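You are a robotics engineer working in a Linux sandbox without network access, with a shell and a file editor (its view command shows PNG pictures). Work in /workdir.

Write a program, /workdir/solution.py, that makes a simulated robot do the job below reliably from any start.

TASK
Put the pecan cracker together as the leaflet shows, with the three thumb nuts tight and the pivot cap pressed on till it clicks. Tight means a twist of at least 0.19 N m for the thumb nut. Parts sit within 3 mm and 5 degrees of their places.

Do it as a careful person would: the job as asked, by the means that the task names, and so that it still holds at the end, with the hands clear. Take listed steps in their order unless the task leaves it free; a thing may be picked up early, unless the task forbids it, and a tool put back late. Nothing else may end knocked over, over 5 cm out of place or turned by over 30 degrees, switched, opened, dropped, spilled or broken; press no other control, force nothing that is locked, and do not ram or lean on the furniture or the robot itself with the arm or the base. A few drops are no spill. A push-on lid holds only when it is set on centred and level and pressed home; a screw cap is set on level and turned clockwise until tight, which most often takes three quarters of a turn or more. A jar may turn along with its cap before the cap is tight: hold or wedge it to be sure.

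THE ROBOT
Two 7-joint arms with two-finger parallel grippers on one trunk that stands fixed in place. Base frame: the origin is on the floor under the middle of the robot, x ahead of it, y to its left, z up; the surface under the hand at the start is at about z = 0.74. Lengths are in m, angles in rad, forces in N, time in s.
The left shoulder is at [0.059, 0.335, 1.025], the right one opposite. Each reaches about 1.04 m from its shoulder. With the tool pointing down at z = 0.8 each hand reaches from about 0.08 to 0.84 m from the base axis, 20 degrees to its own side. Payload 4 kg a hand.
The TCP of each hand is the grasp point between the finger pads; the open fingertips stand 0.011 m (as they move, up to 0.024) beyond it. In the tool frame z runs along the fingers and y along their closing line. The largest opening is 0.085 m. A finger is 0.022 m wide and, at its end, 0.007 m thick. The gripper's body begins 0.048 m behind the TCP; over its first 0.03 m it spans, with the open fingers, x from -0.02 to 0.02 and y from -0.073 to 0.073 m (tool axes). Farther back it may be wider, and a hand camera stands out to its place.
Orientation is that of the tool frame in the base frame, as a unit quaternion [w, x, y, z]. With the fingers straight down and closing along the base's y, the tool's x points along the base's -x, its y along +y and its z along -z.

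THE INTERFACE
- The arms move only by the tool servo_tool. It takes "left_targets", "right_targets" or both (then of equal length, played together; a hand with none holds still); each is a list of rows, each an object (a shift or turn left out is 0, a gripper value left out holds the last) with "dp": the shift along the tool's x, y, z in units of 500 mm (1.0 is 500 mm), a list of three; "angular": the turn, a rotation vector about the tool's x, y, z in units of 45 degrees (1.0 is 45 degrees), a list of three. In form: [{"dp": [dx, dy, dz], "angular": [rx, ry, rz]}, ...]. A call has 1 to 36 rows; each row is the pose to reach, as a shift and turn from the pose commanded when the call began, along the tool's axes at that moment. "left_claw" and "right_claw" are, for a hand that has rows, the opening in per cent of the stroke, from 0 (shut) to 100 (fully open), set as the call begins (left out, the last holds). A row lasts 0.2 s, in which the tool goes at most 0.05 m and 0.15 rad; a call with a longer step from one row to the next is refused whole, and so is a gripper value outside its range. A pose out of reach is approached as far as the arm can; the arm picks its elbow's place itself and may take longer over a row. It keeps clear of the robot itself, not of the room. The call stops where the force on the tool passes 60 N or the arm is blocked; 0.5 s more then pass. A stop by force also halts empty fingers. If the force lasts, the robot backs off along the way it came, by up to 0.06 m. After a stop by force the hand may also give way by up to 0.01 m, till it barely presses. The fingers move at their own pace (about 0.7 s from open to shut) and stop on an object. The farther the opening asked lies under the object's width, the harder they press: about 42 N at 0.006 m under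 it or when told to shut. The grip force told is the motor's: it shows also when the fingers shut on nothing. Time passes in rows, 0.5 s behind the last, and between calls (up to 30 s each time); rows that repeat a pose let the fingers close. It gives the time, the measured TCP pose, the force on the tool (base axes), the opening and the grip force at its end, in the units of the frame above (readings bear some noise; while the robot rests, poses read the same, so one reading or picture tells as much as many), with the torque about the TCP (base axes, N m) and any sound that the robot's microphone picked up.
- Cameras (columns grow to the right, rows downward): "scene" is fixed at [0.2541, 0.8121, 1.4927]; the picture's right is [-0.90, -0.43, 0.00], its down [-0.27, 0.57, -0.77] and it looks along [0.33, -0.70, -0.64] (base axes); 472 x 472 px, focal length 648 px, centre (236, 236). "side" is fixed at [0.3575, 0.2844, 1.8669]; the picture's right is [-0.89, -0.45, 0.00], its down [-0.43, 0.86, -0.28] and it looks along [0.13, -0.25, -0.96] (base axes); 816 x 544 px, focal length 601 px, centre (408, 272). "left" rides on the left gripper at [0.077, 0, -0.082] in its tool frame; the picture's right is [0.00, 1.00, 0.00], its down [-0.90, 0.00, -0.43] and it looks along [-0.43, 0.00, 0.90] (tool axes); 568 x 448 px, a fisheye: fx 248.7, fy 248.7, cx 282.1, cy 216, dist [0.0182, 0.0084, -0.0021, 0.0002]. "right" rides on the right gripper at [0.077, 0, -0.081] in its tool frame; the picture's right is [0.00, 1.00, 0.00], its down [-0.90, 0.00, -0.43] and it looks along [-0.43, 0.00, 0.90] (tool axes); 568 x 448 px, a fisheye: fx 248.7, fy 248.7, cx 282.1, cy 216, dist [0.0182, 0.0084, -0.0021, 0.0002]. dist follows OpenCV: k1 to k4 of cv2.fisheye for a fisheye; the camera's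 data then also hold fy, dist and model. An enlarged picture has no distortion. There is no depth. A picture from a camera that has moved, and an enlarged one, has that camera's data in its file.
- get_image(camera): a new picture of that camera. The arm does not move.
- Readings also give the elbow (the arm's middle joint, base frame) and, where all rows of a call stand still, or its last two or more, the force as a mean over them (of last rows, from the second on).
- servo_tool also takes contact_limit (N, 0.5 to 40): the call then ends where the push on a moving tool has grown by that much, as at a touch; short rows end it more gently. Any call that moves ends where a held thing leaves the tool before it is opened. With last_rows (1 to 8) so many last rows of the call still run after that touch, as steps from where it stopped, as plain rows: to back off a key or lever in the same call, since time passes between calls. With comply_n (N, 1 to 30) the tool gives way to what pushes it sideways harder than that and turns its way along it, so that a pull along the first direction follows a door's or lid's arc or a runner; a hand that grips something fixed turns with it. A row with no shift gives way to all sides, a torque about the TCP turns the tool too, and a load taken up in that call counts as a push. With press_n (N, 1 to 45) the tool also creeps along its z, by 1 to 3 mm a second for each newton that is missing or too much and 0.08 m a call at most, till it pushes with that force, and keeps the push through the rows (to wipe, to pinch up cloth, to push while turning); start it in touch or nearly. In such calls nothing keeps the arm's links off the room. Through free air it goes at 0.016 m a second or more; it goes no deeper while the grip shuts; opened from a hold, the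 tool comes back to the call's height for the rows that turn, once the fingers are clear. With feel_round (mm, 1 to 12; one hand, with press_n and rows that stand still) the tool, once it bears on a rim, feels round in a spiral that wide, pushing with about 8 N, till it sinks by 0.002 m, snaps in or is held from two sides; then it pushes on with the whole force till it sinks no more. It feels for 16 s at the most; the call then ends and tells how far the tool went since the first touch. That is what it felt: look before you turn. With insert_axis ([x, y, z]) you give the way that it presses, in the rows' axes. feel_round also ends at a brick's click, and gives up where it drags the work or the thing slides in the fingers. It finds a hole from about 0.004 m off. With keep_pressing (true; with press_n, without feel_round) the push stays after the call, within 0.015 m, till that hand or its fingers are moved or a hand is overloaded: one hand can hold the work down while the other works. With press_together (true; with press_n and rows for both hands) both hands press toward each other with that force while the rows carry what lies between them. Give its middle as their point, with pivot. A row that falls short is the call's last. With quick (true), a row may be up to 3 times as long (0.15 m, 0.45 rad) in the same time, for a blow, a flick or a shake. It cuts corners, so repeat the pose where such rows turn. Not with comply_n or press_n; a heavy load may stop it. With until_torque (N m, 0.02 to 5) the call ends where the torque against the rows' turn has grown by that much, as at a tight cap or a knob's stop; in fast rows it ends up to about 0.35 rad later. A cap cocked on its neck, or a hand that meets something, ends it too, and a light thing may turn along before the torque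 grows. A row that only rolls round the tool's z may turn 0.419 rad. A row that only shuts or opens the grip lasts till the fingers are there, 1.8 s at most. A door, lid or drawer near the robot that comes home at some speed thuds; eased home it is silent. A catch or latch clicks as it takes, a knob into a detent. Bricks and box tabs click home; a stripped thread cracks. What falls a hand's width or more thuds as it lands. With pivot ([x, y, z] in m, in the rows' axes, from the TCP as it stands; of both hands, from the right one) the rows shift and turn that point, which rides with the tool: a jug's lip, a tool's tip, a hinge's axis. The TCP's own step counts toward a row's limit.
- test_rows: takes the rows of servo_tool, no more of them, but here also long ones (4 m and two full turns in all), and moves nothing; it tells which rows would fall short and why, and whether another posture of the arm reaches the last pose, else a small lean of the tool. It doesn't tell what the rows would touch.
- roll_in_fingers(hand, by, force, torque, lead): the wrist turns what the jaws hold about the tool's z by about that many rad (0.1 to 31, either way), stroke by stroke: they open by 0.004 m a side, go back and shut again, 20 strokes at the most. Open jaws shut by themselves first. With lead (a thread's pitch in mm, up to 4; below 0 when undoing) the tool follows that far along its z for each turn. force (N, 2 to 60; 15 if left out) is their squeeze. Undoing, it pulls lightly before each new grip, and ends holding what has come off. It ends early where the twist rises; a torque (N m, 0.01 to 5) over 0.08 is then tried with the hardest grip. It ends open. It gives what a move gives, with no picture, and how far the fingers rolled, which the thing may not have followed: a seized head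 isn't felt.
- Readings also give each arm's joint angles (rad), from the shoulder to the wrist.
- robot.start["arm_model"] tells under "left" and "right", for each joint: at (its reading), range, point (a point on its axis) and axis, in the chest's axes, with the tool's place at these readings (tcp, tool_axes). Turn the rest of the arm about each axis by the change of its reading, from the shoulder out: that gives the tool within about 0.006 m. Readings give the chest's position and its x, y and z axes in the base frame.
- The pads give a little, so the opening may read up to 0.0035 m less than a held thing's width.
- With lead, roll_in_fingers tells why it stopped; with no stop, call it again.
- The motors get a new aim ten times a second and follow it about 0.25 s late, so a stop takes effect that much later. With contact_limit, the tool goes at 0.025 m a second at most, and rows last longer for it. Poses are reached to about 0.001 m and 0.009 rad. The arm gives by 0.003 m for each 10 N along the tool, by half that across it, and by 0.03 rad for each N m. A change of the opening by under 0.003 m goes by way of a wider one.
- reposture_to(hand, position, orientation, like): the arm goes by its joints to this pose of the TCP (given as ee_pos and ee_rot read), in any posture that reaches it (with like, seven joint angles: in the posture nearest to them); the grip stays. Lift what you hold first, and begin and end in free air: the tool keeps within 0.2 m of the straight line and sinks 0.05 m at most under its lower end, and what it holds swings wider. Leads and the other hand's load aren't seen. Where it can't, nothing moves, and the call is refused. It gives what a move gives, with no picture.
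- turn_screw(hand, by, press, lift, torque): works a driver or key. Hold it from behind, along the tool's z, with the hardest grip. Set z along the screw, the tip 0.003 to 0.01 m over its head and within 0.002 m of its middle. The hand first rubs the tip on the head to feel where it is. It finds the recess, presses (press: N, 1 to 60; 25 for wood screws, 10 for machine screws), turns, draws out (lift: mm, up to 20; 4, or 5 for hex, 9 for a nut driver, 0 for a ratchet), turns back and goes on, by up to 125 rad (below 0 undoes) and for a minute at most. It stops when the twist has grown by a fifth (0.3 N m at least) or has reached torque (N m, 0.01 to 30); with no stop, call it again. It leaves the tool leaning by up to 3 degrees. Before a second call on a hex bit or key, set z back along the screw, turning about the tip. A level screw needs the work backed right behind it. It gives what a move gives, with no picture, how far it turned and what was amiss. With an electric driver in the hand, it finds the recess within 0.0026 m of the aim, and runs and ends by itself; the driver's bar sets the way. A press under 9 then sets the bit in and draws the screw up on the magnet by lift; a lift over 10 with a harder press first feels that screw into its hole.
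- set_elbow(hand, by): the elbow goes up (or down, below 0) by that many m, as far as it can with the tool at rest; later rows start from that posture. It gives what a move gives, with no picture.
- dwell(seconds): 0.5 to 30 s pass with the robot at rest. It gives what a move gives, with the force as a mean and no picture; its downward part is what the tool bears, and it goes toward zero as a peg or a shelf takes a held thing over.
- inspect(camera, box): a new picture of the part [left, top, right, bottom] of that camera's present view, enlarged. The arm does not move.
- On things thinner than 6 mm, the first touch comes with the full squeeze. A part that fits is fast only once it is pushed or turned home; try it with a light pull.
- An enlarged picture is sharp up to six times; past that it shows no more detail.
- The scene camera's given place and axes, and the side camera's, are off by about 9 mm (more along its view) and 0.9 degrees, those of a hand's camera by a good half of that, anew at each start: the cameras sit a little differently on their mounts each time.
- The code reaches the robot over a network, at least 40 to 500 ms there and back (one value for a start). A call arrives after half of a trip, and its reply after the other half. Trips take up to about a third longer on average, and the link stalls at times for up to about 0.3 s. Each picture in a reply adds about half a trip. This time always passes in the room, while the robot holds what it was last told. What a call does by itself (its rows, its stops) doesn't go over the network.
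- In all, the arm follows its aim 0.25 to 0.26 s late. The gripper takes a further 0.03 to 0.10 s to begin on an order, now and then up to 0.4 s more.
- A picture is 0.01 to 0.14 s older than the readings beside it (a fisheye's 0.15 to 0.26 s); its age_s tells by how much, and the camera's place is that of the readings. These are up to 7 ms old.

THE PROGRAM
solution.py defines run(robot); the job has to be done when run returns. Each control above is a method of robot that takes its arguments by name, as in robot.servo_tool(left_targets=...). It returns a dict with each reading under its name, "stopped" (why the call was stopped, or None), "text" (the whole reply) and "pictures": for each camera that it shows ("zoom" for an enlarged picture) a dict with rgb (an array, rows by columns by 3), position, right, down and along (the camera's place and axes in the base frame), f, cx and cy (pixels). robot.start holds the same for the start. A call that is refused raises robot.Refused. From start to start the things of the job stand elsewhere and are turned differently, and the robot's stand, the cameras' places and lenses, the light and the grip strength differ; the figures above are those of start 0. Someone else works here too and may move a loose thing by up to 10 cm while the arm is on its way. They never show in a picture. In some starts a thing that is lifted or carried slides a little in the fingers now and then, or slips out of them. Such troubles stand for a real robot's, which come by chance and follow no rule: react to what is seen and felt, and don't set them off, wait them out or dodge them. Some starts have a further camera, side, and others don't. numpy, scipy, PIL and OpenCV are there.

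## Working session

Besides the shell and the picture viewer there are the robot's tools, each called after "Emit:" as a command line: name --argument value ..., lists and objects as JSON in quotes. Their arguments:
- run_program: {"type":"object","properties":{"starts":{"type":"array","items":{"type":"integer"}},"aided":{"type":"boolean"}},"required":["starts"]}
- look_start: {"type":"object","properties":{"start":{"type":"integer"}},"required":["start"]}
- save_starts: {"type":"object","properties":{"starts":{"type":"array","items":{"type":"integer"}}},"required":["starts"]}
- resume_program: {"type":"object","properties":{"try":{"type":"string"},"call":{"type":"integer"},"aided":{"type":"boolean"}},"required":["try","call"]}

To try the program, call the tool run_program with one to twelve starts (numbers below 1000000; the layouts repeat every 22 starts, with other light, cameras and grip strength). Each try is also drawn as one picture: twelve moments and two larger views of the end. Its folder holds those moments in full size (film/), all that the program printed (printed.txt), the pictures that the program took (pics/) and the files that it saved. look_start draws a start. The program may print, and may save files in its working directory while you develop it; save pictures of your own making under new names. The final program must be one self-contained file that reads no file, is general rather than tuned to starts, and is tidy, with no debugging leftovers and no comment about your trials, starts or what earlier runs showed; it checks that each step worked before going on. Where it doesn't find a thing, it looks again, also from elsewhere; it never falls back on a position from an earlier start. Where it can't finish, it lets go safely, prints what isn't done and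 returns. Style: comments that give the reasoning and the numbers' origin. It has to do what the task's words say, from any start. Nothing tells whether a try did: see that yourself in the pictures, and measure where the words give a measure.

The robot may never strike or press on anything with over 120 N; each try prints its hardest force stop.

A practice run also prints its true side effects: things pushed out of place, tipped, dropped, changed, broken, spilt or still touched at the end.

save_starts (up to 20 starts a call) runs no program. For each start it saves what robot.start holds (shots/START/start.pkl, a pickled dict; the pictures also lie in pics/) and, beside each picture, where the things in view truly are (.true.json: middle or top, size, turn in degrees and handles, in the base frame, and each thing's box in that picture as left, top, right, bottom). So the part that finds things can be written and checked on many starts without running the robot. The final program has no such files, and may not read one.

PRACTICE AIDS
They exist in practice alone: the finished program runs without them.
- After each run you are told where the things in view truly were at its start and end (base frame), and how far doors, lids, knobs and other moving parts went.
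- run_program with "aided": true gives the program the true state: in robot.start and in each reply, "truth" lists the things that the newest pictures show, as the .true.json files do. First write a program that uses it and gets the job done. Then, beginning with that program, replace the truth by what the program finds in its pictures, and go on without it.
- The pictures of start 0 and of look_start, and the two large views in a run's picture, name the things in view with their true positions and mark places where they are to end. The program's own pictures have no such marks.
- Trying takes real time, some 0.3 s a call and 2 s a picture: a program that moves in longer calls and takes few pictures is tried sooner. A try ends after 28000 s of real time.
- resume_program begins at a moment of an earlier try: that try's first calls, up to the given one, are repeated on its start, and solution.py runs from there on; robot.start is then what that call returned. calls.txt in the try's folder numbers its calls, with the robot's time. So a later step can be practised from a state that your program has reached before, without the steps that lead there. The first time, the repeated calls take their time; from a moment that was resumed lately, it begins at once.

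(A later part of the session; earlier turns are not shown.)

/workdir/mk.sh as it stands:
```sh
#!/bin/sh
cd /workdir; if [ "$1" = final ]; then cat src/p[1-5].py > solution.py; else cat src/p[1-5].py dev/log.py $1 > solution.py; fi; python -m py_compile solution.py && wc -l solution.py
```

```bash
cd /workdir && ./mk.sh final && diff solution.py out/final_030.py; sed -n 1,420p solution.py
```

```text
1524 solution.py
650c650
<         paint = hits.sum() / max(len(hits), 4)      # a sliver beside what hides it may be just that thing's edge
---
>         paint = hits.mean() if len(hits) else 0.7
"""Assemble the pecan cracker in the leaflet's order.

The hand cameras look the table over, and each thing is found by laying its known outline on the pictures' edges.
A part is measured again just before it is taken, and once more in the fingers, in one picture with the bed, so that
the camera's own error drops out. It is then lowered by feel and checked: nuts by their twist, the cap by a light
pull, the rest by eye. After any trouble the hand is cleared, the table is looked over anew and the step is repeated.
"""
import collections
import functools
import itertools

import cv2
import numpy as np
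from scipy.sparse import csr_matrix
from scipy.spatial.transform import Rotation

MM = 1e-3
DEG = np.pi / 180
TABLE = 0.74                       # height of the work surface, from the task's text
AHEAD, ACROSS, UP = np.eye(3)


class Trouble(Exception):
    """A step didn't work; the text says which."""


# ---------------------------------------------------------------- poses (4 x 4 matrices)

def frame(place=(0, 0, 0), turn=(0, 0, 0)):
    T = np.eye(4)
    T[:3, :3], T[:3, 3] = Rotation.from_rotvec(turn).as_matrix(), place
    return T


def flat(x, y, z, yaw=0.0):
    return frame((x, y, z), (0, 0, yaw))


def shifted(T, by):
    return frame(by) @ T


def raised(T, by):
    return shifted(T, by * UP)


def levelled(T):
    """T with the axis that stands most upright set quite upright."""
    axis = T[:3, np.abs(T[2, :3]).argmax()]
    return nudged(T, np.r_[0, 0, 0, np.cross(axis * np.sign(axis[2]), UP)])


def on_table(T):
    return flat(*T[:2, 3], TABLE, lean_and_yaw(T)[1])


def apply(T, points):
    return np.asarray(points) @ T[:3, :3].T + T[:3, 3]


def rotvec(R):
    return Rotation.from_matrix(R[:3, :3]).as_rotvec()


def wrap(angle):
    return (angle + np.pi) % (2 * np.pi) - np.pi


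def lean_and_yaw(R):
    """Split a rotation into a yaw and, after it, a lean (a level rotation vector)."""
    axis = np.cross(UP, R[:3, 2])
    size = np.linalg.norm(axis)
    lean = axis / size * np.arctan2(size, R[2, 2]) if size > 1e-9 else np.zeros(3)
    rest = frame(turn=-lean)[:3, :3] @ R[:3, :3]
    return lean, np.arctan2(rest[1, 0], rest[0, 0])


def nudged(T, step):
    """T shifted by step[:3] and turned about its own origin by step[3:], in base axes."""
    out = frame(turn=step[3:]) @ T
    out[:3, 3] = T[:3, 3] + step[:3]
    return out


def difference(T, start):
    """The step that takes start to T, as nudged() takes it."""
    return np.r_[T[:3, 3] - start[:3, 3], rotvec(T[:3, :3] @ start[:3, :3].T)]


inv, norm = np.linalg.inv, np.linalg.norm
DOWN = np.diag([-1.0, 1.0, -1.0, 1.0])     # fingers down, the camera on the side of the base's -x


# ---------------------------------------------------------------- the arms

REACH = 0.725       # shoulder to wrist: the arm model gives 0.735 m stretched out, less a margin
WRIST = 0.309       # wrist centre to TCP, from the arm model
STROKE = 0.085      # the largest opening


def fingertip(opening):
    """How far the fingertips stand beyond the TCP: an arc through the task's 11 mm (open) and 24 mm."""
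    return np.interp(opening / MM, (0, 30, 47, 62, 77, 85), (24, 23.6, 21.5, 18.5, 14.2, 11)) * MM


class Arm:
    """One arm with its gripper and camera.

    servo_tool counts from the pose last commanded, which no reading tells: the joints move in steps
    of 0.1 degrees, so the tool stands up to a millimetre beside it. A Kalman filter over the readings
    therefore keeps track of the commanded pose, and moves are worked out from that.
    """
    NOISE = np.diag([0.5 * MM] * 3 + [0.004] * 3) ** 2

    def __init__(self, robot, name):
        self.robot, self.name, self.side = robot, name, 1 if name == "left" else -1
        points = robot.start["arm_model"][name]["point"]
        self.shoulder = np.add(robot.start["chest position"], (*points[0][:2], points[1][2]))
        self.stuck = False         # it has fallen short of a pose
        self.twisted = False       # its wrist may have flipped, or its elbow wandered off
        self.read(robot.start)
        self.aim, self.doubt, self.posture = self.pose, self.NOISE, self.joints
        self.lens = robot.start["pictures"][name]
        self.mounts = [inv(self.pose) @ camera_pose(self.lens)]
        self.fix = np.eye(4)       # from the camera's stated pose to its true one
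        self.calibrated = False
        self.home = flat(0.40, 0.45 * self.side, 1.08, 0.7 * self.side) @ DOWN      # clear of the other arm's work
        self.shunned = []          # poses that it tried in vain

    def read(self, reply):
        w, x, y, z = reply[self.name + "_ee_rot"]
        self.pose = frame(reply[self.name + "_ee_pos"], Rotation.from_quat((x, y, z, w)).as_rotvec())
        self.opening = reply[self.name + "_opening"]
        self.force, self.torque = np.array(reply[self.name + "_force"]), np.array(reply[self.name + "_ft_torque"])
        self.joints = reply[self.name + "_joint angles"]
        self.twisted |= self.joints[5] < 0.3 or self.pose[2, 2] > -0.5      # a nearly straight wrist, a steep lean
        self.reply = reply

    @property
    def mount(self):
        """The camera's stated pose in the tool frame, averaged, since the tool's readings are noisy."""
        return nudged(self.mounts[0], np.mean([difference(m, self.mounts[0]) for m in self.mounts], axis=0))

    def stretch(self, T):
        """The distance from shoulder to wrist with the tool at T."""
        return norm(apply(T, (0, 0, -WRIST)) - self.shoulder)

    def drawn_in(self, T):
        """T, moved level toward the shoulder as far as it takes to reach it."""
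        out = apply(T, (0, 0, -WRIST)) - self.shoulder
        excess = 1 - np.sqrt(REACH ** 2 - out[2] ** 2) / norm(out[:2])
        return shifted(T, -max(excess, 0) * out * (1, 1, 0))

    def bearing(self, point):
        return np.arctan2(*(point - self.shoulder)[1::-1])

    def winding(self, T):
        """The tool's heading against the arm's direction, in 0..2 pi; the last joint reads about pi less this."""
        return self.side * (lean_and_yaw(T @ DOWN)[1] - self.bearing(apply(T, (0, 0, -WRIST)))) % (2 * np.pi)

    def path(self, goals, step, swing=0.14):
        """Rows from the commanded pose through the goals, turning the way that the last joint allows."""
        poses, here = [], self.aim
        wound = np.pi - self.joints[6]
        wound += wrap(self.winding(here) - wound)
        for goal in goals:
            # Near the last joint's stops the elbow swings to help: half a radian outward, hardly inward.
            ends = [w for w in self.winding(goal) + np.array([-2, 0, 2]) * np.pi if -0.5 < w < 2 * np.pi - 0.1
                    or abs(w - wound) < 0.2]
            end = min(ends, key=lambda w: abs(w - wound))
            (lean0, yaw0), (lean1, yaw1) = lean_and_yaw(here @ DOWN), lean_and_yaw(goal @ DOWN)
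            turn = self.side * (end - wound)
            turn += wrap(yaw1 - yaw0 - turn)
            way = goal[:3, 3] - here[:3, 3]
            count = int(np.ceil(max(norm(way) / step, (abs(turn) + norm(lean1 - lean0)) / swing, 1e-6)))
            for u in np.arange(1, count + 1) / count:
                poses.append(frame(here[:3, 3] + u * way, lean0 + u * (lean1 - lean0))
                             @ flat(0, 0, 0, yaw0 + u * turn) @ DOWN)
            here, wound = goal, end
        return poses

    def play(self, poses, opening=None, **options):
        """Send absolute poses as rows. Returns why the robot stopped early, or None."""
        if opening is not None:
            options[self.name + "_claw"] = float(np.clip(100 * opening / STROKE, 0, 100))
        for k in range(0, len(poses), 36):          # a call takes 36 rows
            steps = [inv(self.aim) @ T for T in poses[k:k + 36]]
            rows = [{"dp": (s[:3, 3] / 0.5).tolist(), "angular": (rotvec(s) / (45 * DEG)).tolist()} for s in steps]
            self.read(self.robot.servo_tool(**{self.name + "_targets": rows}, **options))
            short = "out of reach" in self.reply["text"]
            stopped, self.stuck = self.reply["stopped"] or ("out of reach" if short else None), self.stuck or short
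            if stopped:
                self.aim, self.doubt = self.pose, self.NOISE
                return stopped
            self.track(self.aim @ steps[-1])
        return None

    def track(self, aim):
        """One step of the filter: the pose just commanded, corrected by the reading."""
        spread = np.eye(6)      # an error of the heading becomes one of place over the way gone
        spread[:3, 3:] = np.cross(np.eye(3), aim[:3, 3] - self.aim[:3, 3]).T
        self.aim, self.doubt = aim, spread @ self.doubt @ spread.T + self.NOISE / 100
        if norm(self.force) < 4:            # in contact the arm gives, and the reading misleads
            gain = self.doubt @ inv(self.doubt + self.NOISE)
            self.aim = nudged(aim, gain @ difference(self.pose, aim))
            self.doubt = self.doubt - gain @ self.doubt

    def move(self, *goals, step=0.04, rest=2, **options):
        """Go through the goals and rest there for some rows: a picture is a row older than its reading."""
        poses = self.path(goals, step)
        return self.play(poses + poses[-1:] * rest, **options)

    def straighten(self):
        """Go home by the joints, into the posture of the start."""
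        x, y, z, w = Rotation.from_matrix(self.home[:3, :3]).as_quat().tolist()
        self.read(self.robot.reposture_to(hand=self.name, position=self.home[:3, 3].tolist(),
                                          orientation=[w, x, y, z], like=list(self.posture)))
        self.aim, self.doubt, self.stuck, self.twisted = self.pose, self.NOISE, False, False

    def grip(self, opening):
        self.play([self.aim] * 3, opening)      # three rows and the half second behind them outlast the fingers' 0.7 s

    def look(self, point, radius):
        """An enlarged picture of what lies within radius of a point."""
        x, y, z = apply(inv(self.pose @ self.mount @ self.fix), point)
        off = np.arctan2(np.hypot(x, y), z)
        centre = np.array([self.lens["cx"], self.lens["cy"]]) + self.lens["f"] * off * np.array([x, y]) / np.hypot(x, y)
        size = np.array(self.lens["rgb"].shape[1::-1])
        half = np.clip(self.lens["f"] * np.arctan2(radius, norm((x, y, z))), 48, 170)    # 48 px: sixfold
        centre = np.clip(centre, half, size - half)
        reply = self.robot.inspect(camera=self.name, box=[int(v) for v in (*centre - half, *centre + half)])
        picture = reply["pictures"]["zoom"]
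        self.mounts.append(inv(self.pose) @ camera_pose(picture))
        return View(picture, self)


def camera_pose(picture):
    T = np.eye(4)
    axes = np.array([picture["right"], picture["down"], picture["along"]]).T
    T[:3, :3], T[:3, 3] = Rotation.from_matrix(axes).as_matrix(), picture["position"]
    return T


# ---------------------------------------------------------------- shapes (given in mm)

def ring(x, y, r):
    a = np.arange(24) * 15 * DEG
    return np.c_[x + r * np.cos(a), y + r * np.sin(a)]


def outline(x0, x1, y0, y1, r=0, r1=None):
    """A rectangle, counterclockwise; its corners have the radius r, or r1 at the x1 end."""
    y0, y1 = sorted((y0, y1))
    if not r:
        return np.array([(x1, y1), (x0, y1), (x0, y0), (x1, y0)], float)
    r1 = r1 or r
    corners = (x1 - r1, y1 - r1, r1), (x0 + r, y1 - r, r), (x0 + r, y0 + r, r), (x1 - r1, y0 + r1, r1)
    return np.array([(x + q * np.cos(a), y + q * np.sin(a)) for k, (x, y, q) in enumerate(corners)
                     for a in (k + np.linspace(0, 1, 6)) * 90 * DEG])


def level(polygon, z):
    return np.c_[polygon, np.full(len(polygon), z)]


def prism(polygon, z0, z1):
    return np.array([level(polygon, z0), level(polygon, z1)])


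def box(x0, x1, y0, y1, z0, z1, r=0, r1=None):
    return prism(outline(x0, x1, y0, y1, r, r1), z0, z1)


def lathe(x, y, *profile):
    return np.array([level(ring(x, y, r), z) for r, z in profile])


def lying(solid):
    """A solid laid down so that its height runs along x."""
    return solid[..., [2, 0, 1]]


def unit(v):
    return v / (norm(v, axis=-1, keepdims=True) + 1e-12)


class Shape:
    """Convex solids, each a stack of polygons, and marks (outlines drawn on them).

    It keeps their faces as planes, and points along their edges with the normals of the two faces there.
    There are no edges where solids join, nor within a hollow (a shape too).
    """

    def __init__(self, solids, marks=(), hollow=None, step=1.5):
        self.solids, self.marks, self.hollow, self.step, self.planes = solids, marks, hollow, step * MM, []
        edges = []      # start, end, the two normals, the solid's number
        for k, s in enumerate(solids):
            after, corners = np.roll(s, -1, 1), s.shape[1]
            sides = unit(np.cross(after[1:] - s[:-1], s[1:] - after[:-1]))
            top = unit(np.cross(s[0], after[0]).sum(0))
            faces = np.concatenate([np.tile(-top, (1, corners, 1)), sides, np.tile(top, (1, corners, 1))])
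            normals = np.vstack([*sides, -top, top])
            self.planes.append((normals, (normals * np.vstack([*s[:-1], s[0, 0], s[-1, 0]])).sum(1) * MM))
            for group in (s, after, faces[:-1], faces[1:]), (s[:-1], s[1:], np.roll(sides, 1, 1), sides):
                edges += [(*e, k) for e in zip(*(g.reshape(-1, 3) for g in group))]
        for mark in marks:
            face = unit(np.cross(mark, np.roll(mark, -1, 0)).sum(0))
            edges += [(a, b, face, 0 * face, -1) for a, b in zip(mark, np.roll(mark, -1, 0))]
        a, b, face1, face2, owner = (np.array(column) for column in zip(*edges))
        length = norm(b - a, axis=1)
        count = np.maximum(1, np.round(length / step)).astype(int)
        i = np.repeat(np.arange(len(a)), count)
        along = np.concatenate([(np.arange(n) + 0.5) / n for n in count])
        points = (a[i] + (b - a)[i] * along[:, None]) * MM
        keep = np.ones(len(i), bool)
        for k, (normals, offsets) in enumerate(self.planes + (hollow.planes if hollow else [])):
            keep &= ((points @ normals.T - offsets).max(1) > 0.1 * MM) | (owner[i] == k) | (owner[i] < 0)
        i, self.points = i[keep], points[keep]
        self.tangents, self.weights = unit(b - a)[i], (length / count)[i] / step
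        self.face1, self.face2 = face1[i], face2[i]
        self.sharp = (self.face1 * self.face2).sum(1) < 0.85      # else a facet of a round surface
        self.middle = (self.points.min(0) + self.points.max(0)) / 2
        self.radius = norm(self.points - self.middle, axis=1).max()
        self.corners = np.vstack([s.reshape(-1, 3) for s in solids]) * MM
        self.probes = np.vstack([self.points[::2], [s.mean((0, 1)) * MM for s in solids]])      # to test for overlap

    def laid(self, up):
        """The pose in which it lies on z = 0 (to the whole mm), with that axis up and its middle over the origin."""
        T = frame(turn=np.cross(up, UP) * np.pi / 2 + (np.pi * (up[2] < 0), 0, 0))
        return shifted(T, -np.r_[apply(T, self.middle)[:2], apply(T, self.corners)[:, 2].min().round(3)])

    def facing(self, eye):
        """Of each edge point, how many of its two faces are turned to the eye; with one it is an outline."""
        return sum((eye @ n.T > (self.points * n).sum(1)).astype(int) for n in (self.face1, self.face2))

    def hides(self, eye, points, margin=-0.15 * MM):
        hidden = np.zeros(len(points), bool)
        for normals, offsets in self.planes:      # clip the line of sight against each solid
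            a, b = points @ normals.T - offsets - margin, eye @ normals.T - offsets - margin
            t = a / np.where(a == b, 1, a - b)
            hidden |= np.where(a > 0, np.where(b > 0, 2, t), 0).max(1) < np.where((a <= 0) & (b > 0), t, 1).min(1)
        return hidden

    def gap(self, points):
        """How far the nearest of the points lies outside (near corners somewhat less)."""
        return min((points @ normals.T - offsets).max(1).min() for normals, offsets in self.planes)


# All sizes below were measured in enlarged pictures of the parts, taken from several sides.

def bed_shape():
    """Origin under the middle of the slab, x toward the lever; the ram's line is y = 12."""
    slab = [level(outline(c - 144.8, 144.8 - c, c - 55.7, 55.7 - c, 11.8 - c), z)
            for c, z in ((1.4, 2.4), (0, 3.8), (0, 12.4), (1.4, 13.8))]
    solids = [np.array(slab), box(-140.9, -129.1, -9.75, 33.75, 13.8, 31.2),
              lathe(-113, 12, (3, 14), (3, 51.45), (2, 53)), lathe(84, -18, (5, 13.8), (5, 41.3), (3.7, 43.3))]
    for s in 1, -1:
        solids += [box(x0, x1, 12 + s * y0, 12 + s * y1, 13.8, top) for x0, x1, y0, y1, top in (
            (-25.65, 5.8, 10.8, 37.65, 33.9), (-129.1, -100.4, 15.8, 21.75, 21.4), (-88.3, -31.8, 23.8, 27.8, 20.5),
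            (-92.2, -88.3, 16.3, 27.8, 20.5), (-31.8, -26.5, 16.3, 27.8, 20.5))]
        solids += [lathe(-10, 12 + s * 28, (3, 33.9), (3, 56.1), (2, 57.65)),
                   lathe(128.9, -18 + s * 19.5, (3.7, 13.8), (3.7, 23.4), (2.2, 25.4))]
    return Shape(solids, [level(outline(-129.25, -38.85, -49.2, -32.85), 14.3)])


def pin(x, y):
    return lathe(x, y, (4, 19.5), (4, 36.7), (1.85, 40))


def hole(x, r, z):
    """The rim of a hole; at z = 0 it faces down."""
    return level(ring(x, 0, r), z)[::1 if z else -1]


@functools.cache
def hand_shape(opening, whole=True):
    """The gripper at an opening (whole mm) in the tool frame; else its fingers alone, as its camera sees them."""
    tip, half = fingertip(opening * MM) / MM, opening / 2
    solids = [box(-20, 20, -half - 31, half + 31, -78, -48)]
    for s in 1, -1:
        solids += [box(-11, 11, s * half, s * (half + 7), tip - 37.5, tip),
                   np.array([level(outline(-11, 11, s * half, s * (half + out)), z)
                             for out, z in ((31, -48), (14, tip - 12))])]
    if whole:
        solids += [box(-40, 40, -40, 40, -300, -78), box(40, 100, -45, 45, -120, -72)]
    return Shape(solids, step=3)


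BED = bed_shape()
SLAB = Shape(BED.solids[:1], step=3)
ANVIL = Shape([box(-14.8, 14.8, -14.9, 14.9, -0.3, 25.5, 0.9), lying(lathe(0, 10.1, (9.1, 14.8), (9.1, 26.9)))],
              [hole(0, 3.9, 25.5), hole(0, 3.9, 0)])
RAM = Shape([box(-59.7, 8.1, -9.8, 9.8, 0.2, 19.3), lying(lathe(0, 9.75, (8.9, -71.8), (8.9, -59.7))), pin(0, 0)])
KEEPER = Shape([box(-38, 38, -13.8, 13.8, 0, 9.3, 2.9)], [hole(-28, 3.8, 9.6), hole(28, 3.8, 9.6)])
BAR = Shape([box(-39.9, 39.7, -9.35, 9.35, 0, 9.45, 4.5, 9.3)], [hole(-30, 4.7, 10), hole(30, 4.7, 10)])
GUARD = Shape([lying(prism(np.array([(22.9, 0), (22.9, 32.7), (15.6, 39.7), (-15.6, 39.7), (-22.9, 32.7), (-22.9, 0)]),
                           -27.3, 27.3))], hollow=Shape([box(-30, 30, -20, 20, -1, 30)]))
NUT = Shape([lathe(0, 0, (12.15, 5.35), (12.15, 15.05)), lathe(0, 0, (7.55, 0), (7.55, 5.35))],
            [hole(0, 3.2, 15.15), hole(0, 4.35, 0)])
CAP = Shape([lathe(0, 0, (8.4, 0), (10, 3), (10, 11), (7.9, 15.45))], [hole(0, 7.9, 15.45), hole(0, 5.5, 0)])
LEVER = Shape([lathe(0, 0, (12.9, 0), (12.9, 19.6)), box(-8.8, 8.8, -8.8, 38.8, 0, 19.6, 8.7), pin(0, 30),
               box(0, 84.2, -5.8, 5.8, 2, 15),
               lying(lathe(0, 11, (8, 84.2), (9.4, 90), (9.4, 140), (8, 151), (3, 156)))], [hole(0, 5.5, 19.9)])
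TRAY = Shape([box(-94.5, 94.5, -49.5, 49.5, 0, 4, 10)] + [box(-87, 87, s * 44.5, s * 49.3, 4, 9.5) for s in (1, -1)]
             + [box(x, x + 4.8, -42, 42, 4, 9.5) for x in (-94.3, 89.5)])


def on_page(points):
    """From (across, up the page) to the leaflet's frame; the page leans back by 30 degrees."""
    return np.array(points) @ [(1, 0, 0), (0, 0.495, 0.869)] + (0, -0.3, 2.2)


LEAFLET = Shape([lying(prism(np.array([(0, 2), (193, 2), (150, 265)]), -210, 210))],
                [on_page(outline(*panel)) for panel in ((-100, 0, 8, 183), (101, 202, 8, 95), (-200, 101, 95, 183),
                                                        (107, 175, 33, 58))], step=3)


# ---------------------------------------------------------------- seeing

class View:
```

```bash
cd /workdir && sed -n 420,800p solution.py
```

```text
class View:
    """One enlarged (so undistorted) picture from a hand camera."""

    def __init__(self, picture, arm):
        self.arm, self.stated, self.f = arm, camera_pose(picture), picture["f"]
        self.centre = np.array([picture["cx"], picture["cy"]]) - 0.5
        self.tool, self.hand = self.stated @ inv(arm.mount), hand_shape(round(arm.opening / MM), False)
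        # Logarithms make an edge as strong in shade as in light; the offset keeps the grain of black down.
        r, g, b = np.log(cv2.GaussianBlur(picture["rgb"].astype(np.float32), (0, 0), 0.8) + 25).transpose(2, 0, 1)
        self.image = np.dstack([(r + g + b) / 3, 2 * (r - g), b - (r + g) / 2])
        light = self.image[..., 0]
        low, high = np.percentile(light, (65, 90))
        self.image -= np.median(self.image[(light >= low) & (light <= high)], axis=0)     # the table becomes 0, 0, 0
        self.plans = {}

    @property
    def pose(self):
        return self.stated @ self.arm.fix

    def project(self, points):
        local = apply(inv(self.pose), points)
        return self.f * local[..., :2] / np.maximum(local[..., 2:], MM) + self.centre

    def sees(self, points, things=()):
        """Which points are in the picture, and hidden neither by the hand nor by things (shape, pose)."""
        pixels = self.project(points)
        seen = ((pixels > 4) & (pixels < np.array(self.image.shape[1::-1]) - 5)).all(1)
        for shape, T, margin in [(self.hand, self.tool, 1.5 * MM)] + [(*thing, 0.2 * MM) for thing in things]:
            back = inv(T)
            seen[seen] = ~shape.hides(apply(back, self.pose[:3, 3]), apply(back, points[seen]), margin)
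        return seen

    def sample(self, pixels):
        pixels = pixels.astype(np.float32)
        return cv2.remap(self.image, pixels[..., 0], pixels[..., 1], cv2.INTER_LINEAR, borderMode=cv2.BORDER_REPLICATE)

    def edges(self, shape, T, things, reach):
        """Look for the shape's visible edges within reach of where they should be.

        Returns a dict of arrays: the points, each edge's normal in the picture and how far along it
        (pixels) and how strong the edge found is.
        """
        eye = apply(inv(T), self.pose[:3, 3])
        facing = shape.facing(eye)
        i = np.flatnonzero((facing == 1) | (facing == 2) & shape.sharp)
        i = i[self.sees(apply(T, shape.points[i]), things)]
        i = i[~shape.hides(eye, shape.points[i])]
        if len(i) < 6:
            return None
        points = apply(T, shape.points[i])
        pixels = self.project(points)
        along = unit(self.project(points + shape.tangents[i] @ T[:3, :3].T * 0.1 * MM) - pixels)
        across = along[:, ::-1] * (-1, 1)
        scale = self.f / apply(inv(self.pose), points)[:, 2]        # pixels a metre
        span = max(2.0, reach * np.median(scale))
        steps = np.arange(-int(span) - 3, int(span) + 4)
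        profile = np.mean([self.sample((pixels + k * along)[:, None] + across[:, None] * steps[:, None])
                           for k in (-1.5, 0, 1.5)], axis=0)
        slope = norm(profile[:, 2:] - profile[:, :-2], axis=2) / 2
        before, here, after, steps = slope[:, :-2], slope[:, 1:-1], slope[:, 2:], steps[2:-2]
        merit = (here >= before) * (here > after) * np.sqrt(here) * np.exp(-0.5 * (steps / (0.6 * span)) ** 2)
        best = np.arange(len(i)), merit.argmax(1)
        before, here, after = before[best], here[best], after[best]
        between = np.clip(0.5 * (before - after) / np.minimum(before - 2 * here + after, -1e-9), -0.5, 0.5)
        return dict(points=points, across=across, scale=scale, off=steps[best[1]] + between, weight=shape.weights[i],
                    strength=here * (merit[best] > 0), rim=facing[i] == 1)

    def plan(self, cell):
        """The picture redrawn on the table's plane, in cells of that size.

        Returns the first cell's place, the colours, and 13 layers: edges in twelve directions, and what is in view.
        """
        key = cell, self.arm.fix.tobytes()
        if key not in self.plans:
            corners = np.array([(0, 0), (0, 1), (1, 0), (1, 1)]) * self.image.shape[1::-1]
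            rays = np.c_[(corners - self.centre) / self.f, np.ones(4)] @ self.pose[:3, :3].T
            ground = self.pose[:2, 3] + rays[:, :2] * (self.pose[2, 3] - TABLE) / np.maximum(-rays[:, 2:], 0.3)
            low, high = np.maximum(ground.min(0), WORKTOP[0]), np.minimum(ground.max(0), WORKTOP[1])
            x, y = np.meshgrid(*(np.arange(a, max(b, a + 0.02), cell / 2) for a, b in zip(low, high)), indexing="ij")
            points = np.dstack([x, y, np.full(x.shape, TABLE)])
            size = y.shape[1] // 2, y.shape[0] // 2
            fine = self.sample(self.project(points[:2 * size[1], :2 * size[0]]))
            colours = cv2.resize(fine, size, interpolation=cv2.INTER_AREA)
            rough = points[::6, ::6]
            valid = self.sees(rough.reshape(-1, 3)).reshape(rough.shape[:2]).astype(np.uint8)
            valid = cv2.erode(np.kron(valid, np.ones((3, 3), np.uint8)), np.ones((3, 3)))[:size[1], :size[0]]
            gx, gy = (cv2.Sobel(colours, cv2.CV_32F, *d) / 8 for d in ((0, 1), (1, 0)))
            twice = ((gx + 1j * gy) ** 2).sum(2)       # squared, so that an edge's two senses add up
            strength = np.sqrt(np.abs(twice))
            strength = strength ** 2 / (strength ** 2 + 0.03 ** 2) * valid
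            ways = [strength * np.cos(np.angle(twice) - k * np.pi / 6).clip(0) ** 4 for k in range(12)]
            ways = np.array([cv2.dilate(w.astype(np.float32), np.ones((2, 2))) for w in ways] + [valid], np.float32)
            self.plans[key] = low + cell / 4, colours, ways
        return self.plans[key]


MOUNT_DOUBT = np.array([5 * MM, 5 * MM, 12 * MM] + [0.7 * DEG] * 3)      # the task's figures; most along the view
WORKTOP = np.array([(0.22, -0.68), (1.10, 0.68)])      # the part of the table that either hand can get at


def fit(shape, T, views, doubt, reaches, things=(), axes=np.eye(3), calibrate=False):
    """Move a shape until its edges lie on those in the views.

    doubt is how far T may be off (mm along, then degrees about the axes); reaches are the ever narrower
    search widths (mm). With calibrate, the cameras' mounts are corrected along with it. Returns the pose,
    the share of the outline that was found where it should be, and the length of outline seen.
    """
    start, arms = T, list({view.arm: 0 for view in views}) if calibrate else []
    turn = np.kron(np.eye(2), axes)
    prior = np.diag(np.r_[np.zeros(6), np.tile(1 / MOUNT_DOUBT, len(arms))] ** 2)
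    prior[:6, :6] = turn @ np.diag((np.multiply(doubt, [MM] * 3 + [DEG] * 3)) ** -2.0) @ turn.T
    for reach in np.multiply(reaches, MM):
        rows, found = [], []
        for view in views:
            e = view.edges(shape, T, things, reach)
            if e is None:
                continue
            local = apply(inv(view.pose), e["points"])
            slope = np.c_[e["across"], -(e["across"] * local[:, :2]).sum(1) / local[:, 2]]
            base = slope @ view.pose[:3, :3].T
            row = np.zeros((len(local), len(prior)))
            row[:, :6] = np.c_[base, np.cross(e["points"] - T[:3, 3], base)]
            if calibrate:
                k = 6 + 6 * arms.index(view.arm)
                row[:, k:k + 6] = -np.c_[slope, np.cross(local, slope)]
            rows.append(row)
            found.append(e)
        if not rows:
            return T, 0.0, 0.0
        J, e = np.vstack(rows), {key: np.concatenate([f[key] for f in found]) for key in found[0]}
        off, blur = e["off"] / e["scale"], np.maximum(0.2 * MM, 0.5 / e["scale"])
        gone = np.concatenate([difference(T, start)] + [difference(arm.fix, np.eye(4)) for arm in arms])
        step = np.zeros(len(prior))
        for _ in range(6):
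            width = np.maximum(blur, reach / 4)
            w = e["weight"] * np.minimum(e["strength"] / 0.05, 1) ** 2 / (1 + ((off - J @ step) / width) ** 2)
            w /= (3 * width) ** 2       # neighbouring points err alike, so each counts for little
            step = np.linalg.solve(J.T @ (J * w[:, None]) + prior, J.T @ (w * off) - prior @ gone)
        T = nudged(T, step[:6])
        for k, arm in enumerate(arms, 1):
            arm.fix = arm.fix @ frame(step[6 * k:6 * k + 3], step[6 * k + 3:6 * k + 6])
    good = np.minimum(e["strength"] / 0.02, 1) ** 2 / (1 + ((off - J @ step) / (2.5 * blur)) ** 4)
    weight = e["weight"] * e["rim"]
    return T, (good * weight).sum() / (weight.sum() + 1e-9), weight.sum() * shape.step


# ---------------------------------------------------------------- finding things

# Paints as boxes in a View's three channels (lightness, red against green, blue), which count from the table's
# colour. They were measured on the parts, and are wide enough for shade, glare and colour cast.
GREEN = [((-1.3, -0.9, -0.2), (-0.3, -0.25, 0.2))]
RED = [((-1.4, 0.5, -0.8), (0.1, 2.5, 0.0))]
GOLD = [((-1.3, -0.25, -1.1), (0.4, 0.7, -0.2)), ((0.08, -0.3, -0.3), (0.6, 0.3, 0.2))]      # or glaring
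BLACK = [((-2.0, -0.22, -0.1), (-0.5, 0.2, 0.2))]
GREY = [((-1.2, -0.2, -0.1), (-0.4, 0.15, 0.2))]
STEEL = [((-0.75, -0.25, -0.12), (0.6, 0.15, 0.25))]
CLEAR = [((-0.5, -0.22, -0.08), (0.0, -0.04, 0.12))]
PRINT = [((-1.6, -0.9, -0.3), (-0.2, -0.1, 0.2))]
TILE = 16           # cells along a tile's side: within so few, the perspective can be taken as the same


class Kind:
    """What a sort of thing looks like.

    That is its shape and paint, the turn after which it looks the same, the grid on which it's searched (mm),
    and which of its axes may point up after a fall.
    """

    def __init__(self, name, shape, paint, period=360, cell=2.0, falls=(), spots=None, yaws=None):
        self.name, self.shape, self.paint, self.period, self.cell = name, shape, paint, period * DEG, cell * MM
        self.rough, self.yaws = Shape(shape.solids, shape.marks, shape.hollow, 2.5 * cell), yaws
        self.rests = [shape.laid(up) for up in (UP, *falls)]
        corners = shape.solids[0].reshape(-1, 3)
        if spots is None:
            spots = (0.38 * corners.mean(0) + 0.62 * corners)[np.linspace(0, len(corners) - 1, 12).astype(int)]
        self.spots = spots * MM       # where the paint should show

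    def painted(self, colours):
        return np.any([((colours > low) & (colours < high)).all(-1) for low, high in self.paint], axis=0)

    def search(self, view, cover, rest):
        """Slide the outline over the view at every yaw; the best (score, pose) of each tile of the table."""
        origin, colours, ways = view.plan(self.cell)
        paint = (self.painted(colours) * ways[-1]).astype(np.float32)
        pad = TILE + int(2 * self.shape.radius / self.cell)
        layers = np.pad(np.concatenate([ways, paint[None]]), ((0, 0), (pad, pad), (pad, pad)))
        windows = np.lib.stride_tricks.sliding_window_view(layers, (TILE, TILE), axis=(1, 2))
        around = np.ones((TILE + int(self.shape.radius / self.cell),) * 2)
        worth = cv2.dilate(cv2.dilate(paint, np.ones((3, 3))) * ways[:-1].max(0), around)
        period = self.period if abs(rest[2, 2]) > 0.5 else 2 * np.pi
        count = int(period * self.shape.radius / (3 * self.cell)) + 1
        yaws = np.linspace(0, period, count, endpoint=False) if self.yaws is None else self.yaws
        poses, eye = np.array([flat(0, 0, 0, yaw) @ rest for yaw in yaws]), view.pose[:3, 3]
        turns = poses[:, :3, :3]
        points, spots = (np.array([apply(T, p) for T in poses]) for p in (self.rough.points, self.spots))
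        tangents = self.rough.tangents @ turns.transpose(0, 2, 1)

        def cells(p):      # where points show on the table's plane, as corners of windows
            ground = eye[:2] + (p - eye)[..., :2] * (eye[2] - TABLE) / np.maximum(eye[2] - p[..., 2:], 0.01)
            index = np.ceil((ground - origin) / self.cell).astype(int) + pad - TILE // 2
            return np.clip(index, 0, np.subtract(windows.shape[1:3], 1)).T

        tiles = np.argwhere(worth[TILE // 2::TILE, TILE // 2::TILE] > 0.5) * TILE + TILE // 2
        centres = level(origin + tiles * self.cell, TABLE)
        corners = centres[:, None] + level(outline(-1, 1, -1, 1) * TILE * self.cell / 2, 5 * MM)
        found = []
        for centre in centres[view.sees(corners.reshape(-1, 3), cover).reshape(-1, 4).any(1)]:
            yaw, k = np.nonzero(self.rough.facing(((eye - centre - poses[:, None, :3, 3]) @ turns)[:, 0]) == 1)
            p, t = points[yaw, k] + centre, tangents[yaw, k]
            along = t[:, :2] + t[:, 2:] * (p - eye)[:, :2] / np.maximum(eye[2] - p[:, 2:], 0.01)
            way = np.round(np.arctan2(along[:, 0], -along[:, 1]) / (15 * DEG)).astype(int) % 12
            i, j = cells(p)
            weight = (self.rough.weights[k] * norm(along, axis=1).clip(0, 1)).astype(np.float32)
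            share = csr_matrix((weight, (yaw, np.arange(len(k)))))       # adds up each yaw's points
            least = min(0.7, 0.06 / self.shape.radius) * (share @ np.ones(len(k)))       # big things may be cut off
            seen = np.maximum(share @ windows[12, i, j, TILE // 2, TILE // 2], least)
            score = share @ windows[way, i, j].reshape(len(k), -1) / seen[:, None]
            i, j = cells(spots + centre)
            score += 0.3 * (windows[13, i, j].mean(0).reshape(score.shape) - 1)
            best, di, dj = np.unravel_index(score.argmax(), (len(turns), TILE, TILE))
            place = centre + np.array([di - TILE // 2, dj - TILE // 2, 0]) * self.cell
            found.append((score.max(), shifted(poses[best], place), eye))
        return found

    def rate(self, T, views, cover, doubt, reaches, axes=np.eye(3)):
        """Fit from T. Returns a score from 0 to 1 (edges and paint are right, and enough shows) and the pose."""
        T, quality, seen = fit(self.shape, T, views, doubt, reaches, cover, axes)
        points = apply(T, self.spots)
        hits = np.concatenate([self.painted(view.sample(view.project(points)[None])[0])[view.sees(points, cover)]
                               for view in views])
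        paint = hits.sum() / max(len(hits), 4)      # a sliver beside what hides it may be just that thing's edge
        return quality * min(1, 0.3 + paint) * min(1, seen / min(4 * self.shape.radius, 0.12)), T

    def settle(self, T, views, cover, reaches):
        """Fit a thing that lies level; what looks nearly the same when turned is tried that way too."""
        count = {"ram": 2, "bar": 2, "anvil": 4}.get(self.name, 1)
        pivot = frame(apply(T, self.shape.middle * (self.name != "anvil", 1, 1)))       # the anvil without its nose
        starts = [pivot @ flat(0, 0, 0, k * 2 * np.pi / count) @ inv(pivot) @ T for k in range(count)]
        doubt = (10, 10, 0.3, 0.2, 0.2, 10) if views[0].arm.calibrated else (10, 10, 12, 1, 1, 10)
        return max((self.rate(start, views, cover, doubt, reaches) for start in starts), key=first)

    def alike(self, T):
        """The poses in which it looks the same as in T, with the same side up."""
        if abs(T[2, 2]) < 0.5:
            return [T]
        return [T @ flat(0, 0, 0, yaw) for yaw in np.arange(0, 6.2, self.period or 20 * DEG)]

    def apart(self, A, B):
        """The distance and the angle between two of its poses."""
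        step = difference(A, B)
        count = 2 * np.pi / self.period if self.period else 0
        turn = wrap(lean_and_yaw(inv(B) @ A)[1] * count) / max(count, 1)
        return norm(step[:3]), max(abs(turn), np.arccos(np.clip(A[:3, 2] @ B[:3, 2], -1, 1)))


def first(pair):
    return pair[0]


class Thing:
    """A thing of some kind, and where it is believed to be."""

    def __init__(self, kind, pose):
        self.kind, self.name, self.shape, self.pose = kind, kind.name, kind.shape, pose
        self.step = None        # once it sits on the bed, the leaflet's step that put it there

    @property
    def middle(self):
        return apply(self.pose, self.shape.middle)

    @property
    def side_up(self):
        return tuple(levelled(self.pose)[2, :3].round())

    def gap(self, shape, T):
        """The room between this thing and another shape, if under 3 cm; below 0 they overlap."""
        ours, theirs = apply(self.pose, self.shape.corners), apply(T, shape.corners)
        apart = np.maximum(ours.min(0) - theirs.max(0), theirs.min(0) - ours.max(0)).max()
        if apart > 0.03:
            return apart
        between = inv(self.pose) @ T
        return min(self.shape.gap(apply(between, shape.probes)), shape.gap(apply(inv(between), self.shape.probes)))


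KINDS = {kind.name: kind for kind in (
    Kind("bed", BED, GREEN, cell=5),
    Kind("leaflet", LEAFLET, PRINT, cell=6, yaws=np.arange(-110, -69, 2.5) * DEG,       # it faces the reader
         spots=on_page([(-180, 25), (-55, 27), (30, 52), (60, 42), (160, 55), (115, 55), (-175, 115), (-75, 115)])),
    Kind("lever", LEVER, RED, cell=3), Kind("tray", TRAY, GREY, 180, cell=4), Kind("bar", BAR, GOLD),
    Kind("keeper", KEEPER, BLACK, 180), Kind("ram", RAM, STEEL, falls=[ACROSS, -ACROSS]),
    Kind("anvil", ANVIL, STEEL, falls=[-UP, ACROSS, -ACROSS, AHEAD]),
    Kind("guard", GUARD, CLEAR, 180, falls=[-UP, ACROSS, AHEAD],
         spots=np.array([(x, s * y, z) for x in (-12, 12) for s in (1, -1) for y, z in ((20, 12), (20, 25), (8, 37))])),
    Kind("nut", NUT, GOLD, 0, 1.5, [-UP, AHEAD]), Kind("cap", CAP, BLACK, 0, 1.5, [-UP, AHEAD]))}


def cover_of(things):
    """What can hide a thing: all but the clear guard."""
    return [(thing.shape, thing.pose) for thing in things if thing.name != "guard"]


def floor_at(point, things):
    """How high over the table a small thing would lie here: in the tray, or on the bed's slab."""
    for thing in things:
        if thing.name in ("tray", "bed") and thing.shape.hides(
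                apply(inv(thing.pose), point + UP), apply(inv(thing.pose), [(*point[:2], TABLE)]))[0]:
            return thing.shape.solids[0][..., 2].max() * MM
    return 0.0


def matches(kind, views, others, rest, reaches, misses):
    """Yields (score, pose) for the likeliest few places of a kind lying so, where no other thing is.

    A place counts for less each time that the hand went there in vain (misses): it may be a mere likeness.
    """
    cover, tried = cover_of(others), []
    large = [(shape, T) for shape, T in cover if shape.radius > 0.12]
    for score, T, eye in sorted((c for view in views for c in kind.search(view, large, rest)), key=first, reverse=True):
        if score < 0.3 or len(tried) == 5:
            return
        middle = apply(T, kind.shape.middle)
        T = shifted(T, (eye - middle) * floor_at(middle, others) / (eye - middle)[2])       # along the line of sight
        if any(kind.apart(T, other) < (4 * kind.cell,) for other in tried) or any(
                thing.gap(kind.shape, T) < -4 * MM or norm(thing.middle - apply(T, kind.shape.middle)) < 12 * MM
                for thing in others if thing.name != "tray"):
            continue
        tried.append(T)
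        score, T = kind.settle(T, views, cover, reaches)
        score *= 0.7 ** sum(norm(apply(T, kind.shape.middle) - miss) < 0.015 for miss in misses)
        yield score, T
        if score > 0.85:
            return


def find(kind, views, others, fallen=False, misses=()):
    """The best match for a kind as (score, pose), or None. Unless it may have fallen, it's taken to be upright.

    A true match scores from about 0.55 up, so 0.4 leaves room for shade and for what hides it in part.
    """
    reaches = [kind.cell / MM * k for k in (2.5, 1.5, 1)] + [1.5] + [0.8] * fallen        # its sides differ in details
    rests = kind.rests if fallen else kind.rests[:1]
    found = [match for rest in rests for match in matches(kind, views, others, rest, reaches, misses)]
    return max((match for match in found if match[0] > 0.4), key=first, default=None)


# ---------------------------------------------------------------- planning

class Grip:
    """A way to take a part: the fingertips' middle (mm, in its frame), the hand's heading, the width held."""

    def __init__(self, tips, heading, width, cost=0.0):
        self.tips, self.heading, self.width, self.cost = np.multiply(tips, MM), heading * DEG, width * MM, cost

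    def tool(self, turned, tilt):
        """The tool in the part's frame, tilted about its closing line; no corner of a pad sinks by that."""
        corner = 11 * MM * np.sin(tilt)
        return (flat(*self.tips, self.heading + turned) @ frame((-corner, 0, abs(corner)), (0, tilt, 0))
                @ DOWN @ frame((0, 0, -fingertip(self.width))))


# The first grip of each part is the one that suits its place on the bed. The others close at right angles
# to it: a part beyond the upright hand's reach can only be taken by a hand that leans toward the robot.
GRIPS = {
    "anvil": [Grip((0, 0, 11), 0, 29.8), Grip((6, 0, 4), 90, 41.9, 3)],
    "ram": [Grip((-5, 0, 3), 0, 19.4), Grip((-32, 0, 3), 0, 19.4, 1), Grip((0, 0, 21.5), 90, 8, 4)],
    "keeper": [Grip((0, 0, 2.2), 0, 27.8), Grip((0, 0, 2.2), 90, 75.8, 1.5)],
    "lever": [Grip((27, 0, 3), 0, 11.6), Grip((62, 0, 3), 0, 11.6, 1), Grip((0, 26, 3), 90, 17.6, 3)],
    "bar": [Grip((0, 0, 2.2), 0, 18.7), Grip((0, 0, 2.2), 90, 79.6, 5)],
    "guard": [Grip((0, 0, 14), 0, 45.8), Grip((0, 0, 14), 90, 54.6, 4)],
    "nut": [Grip((0, 0, 4), 0, 25.4), Grip((0, 0, 8), 0, 25.4, 2.5)],
    "cap": [Grip((0, 0, 3), 0, 20), Grip((0, 0, 7.5), 0, 20, 3)],
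    "bed": [Grip((-9.9, y, 22.5), 90, 31.5) for y in (-12.2, 36.2)]}       # the two blocks under the keeper
# Where a part that has fallen over is taken: here the point is the middle of the faces that the pads meet.
PINCHES = {
    "anvil": [Grip((0, 0, 12.8), 0, 29.8), Grip((6, 0, 10), 90, 41.9)],
    "ram": [Grip((-32, 0, 9.7), 90, 79.9)],
    "guard": [Grip((0, 0, 18), 0, 45.8), Grip((0, 0, 38), 90, 54.6)],
    "nut": [Grip((0, 0, 10.2), 0, 25.4)],
    "cap": [Grip((0, 0, 6), 0, 20)]}
TILTS = np.array([0, 4, -4, 8, -8, 12, -12, 17, -17, 22, 28, 34, 40, 46, 52]) * DEG      # over 0 the camera rises
RIGHTING = 65 * DEG     # a quarter turn from this tilt ends at -25 degrees, with the camera well over the table
```

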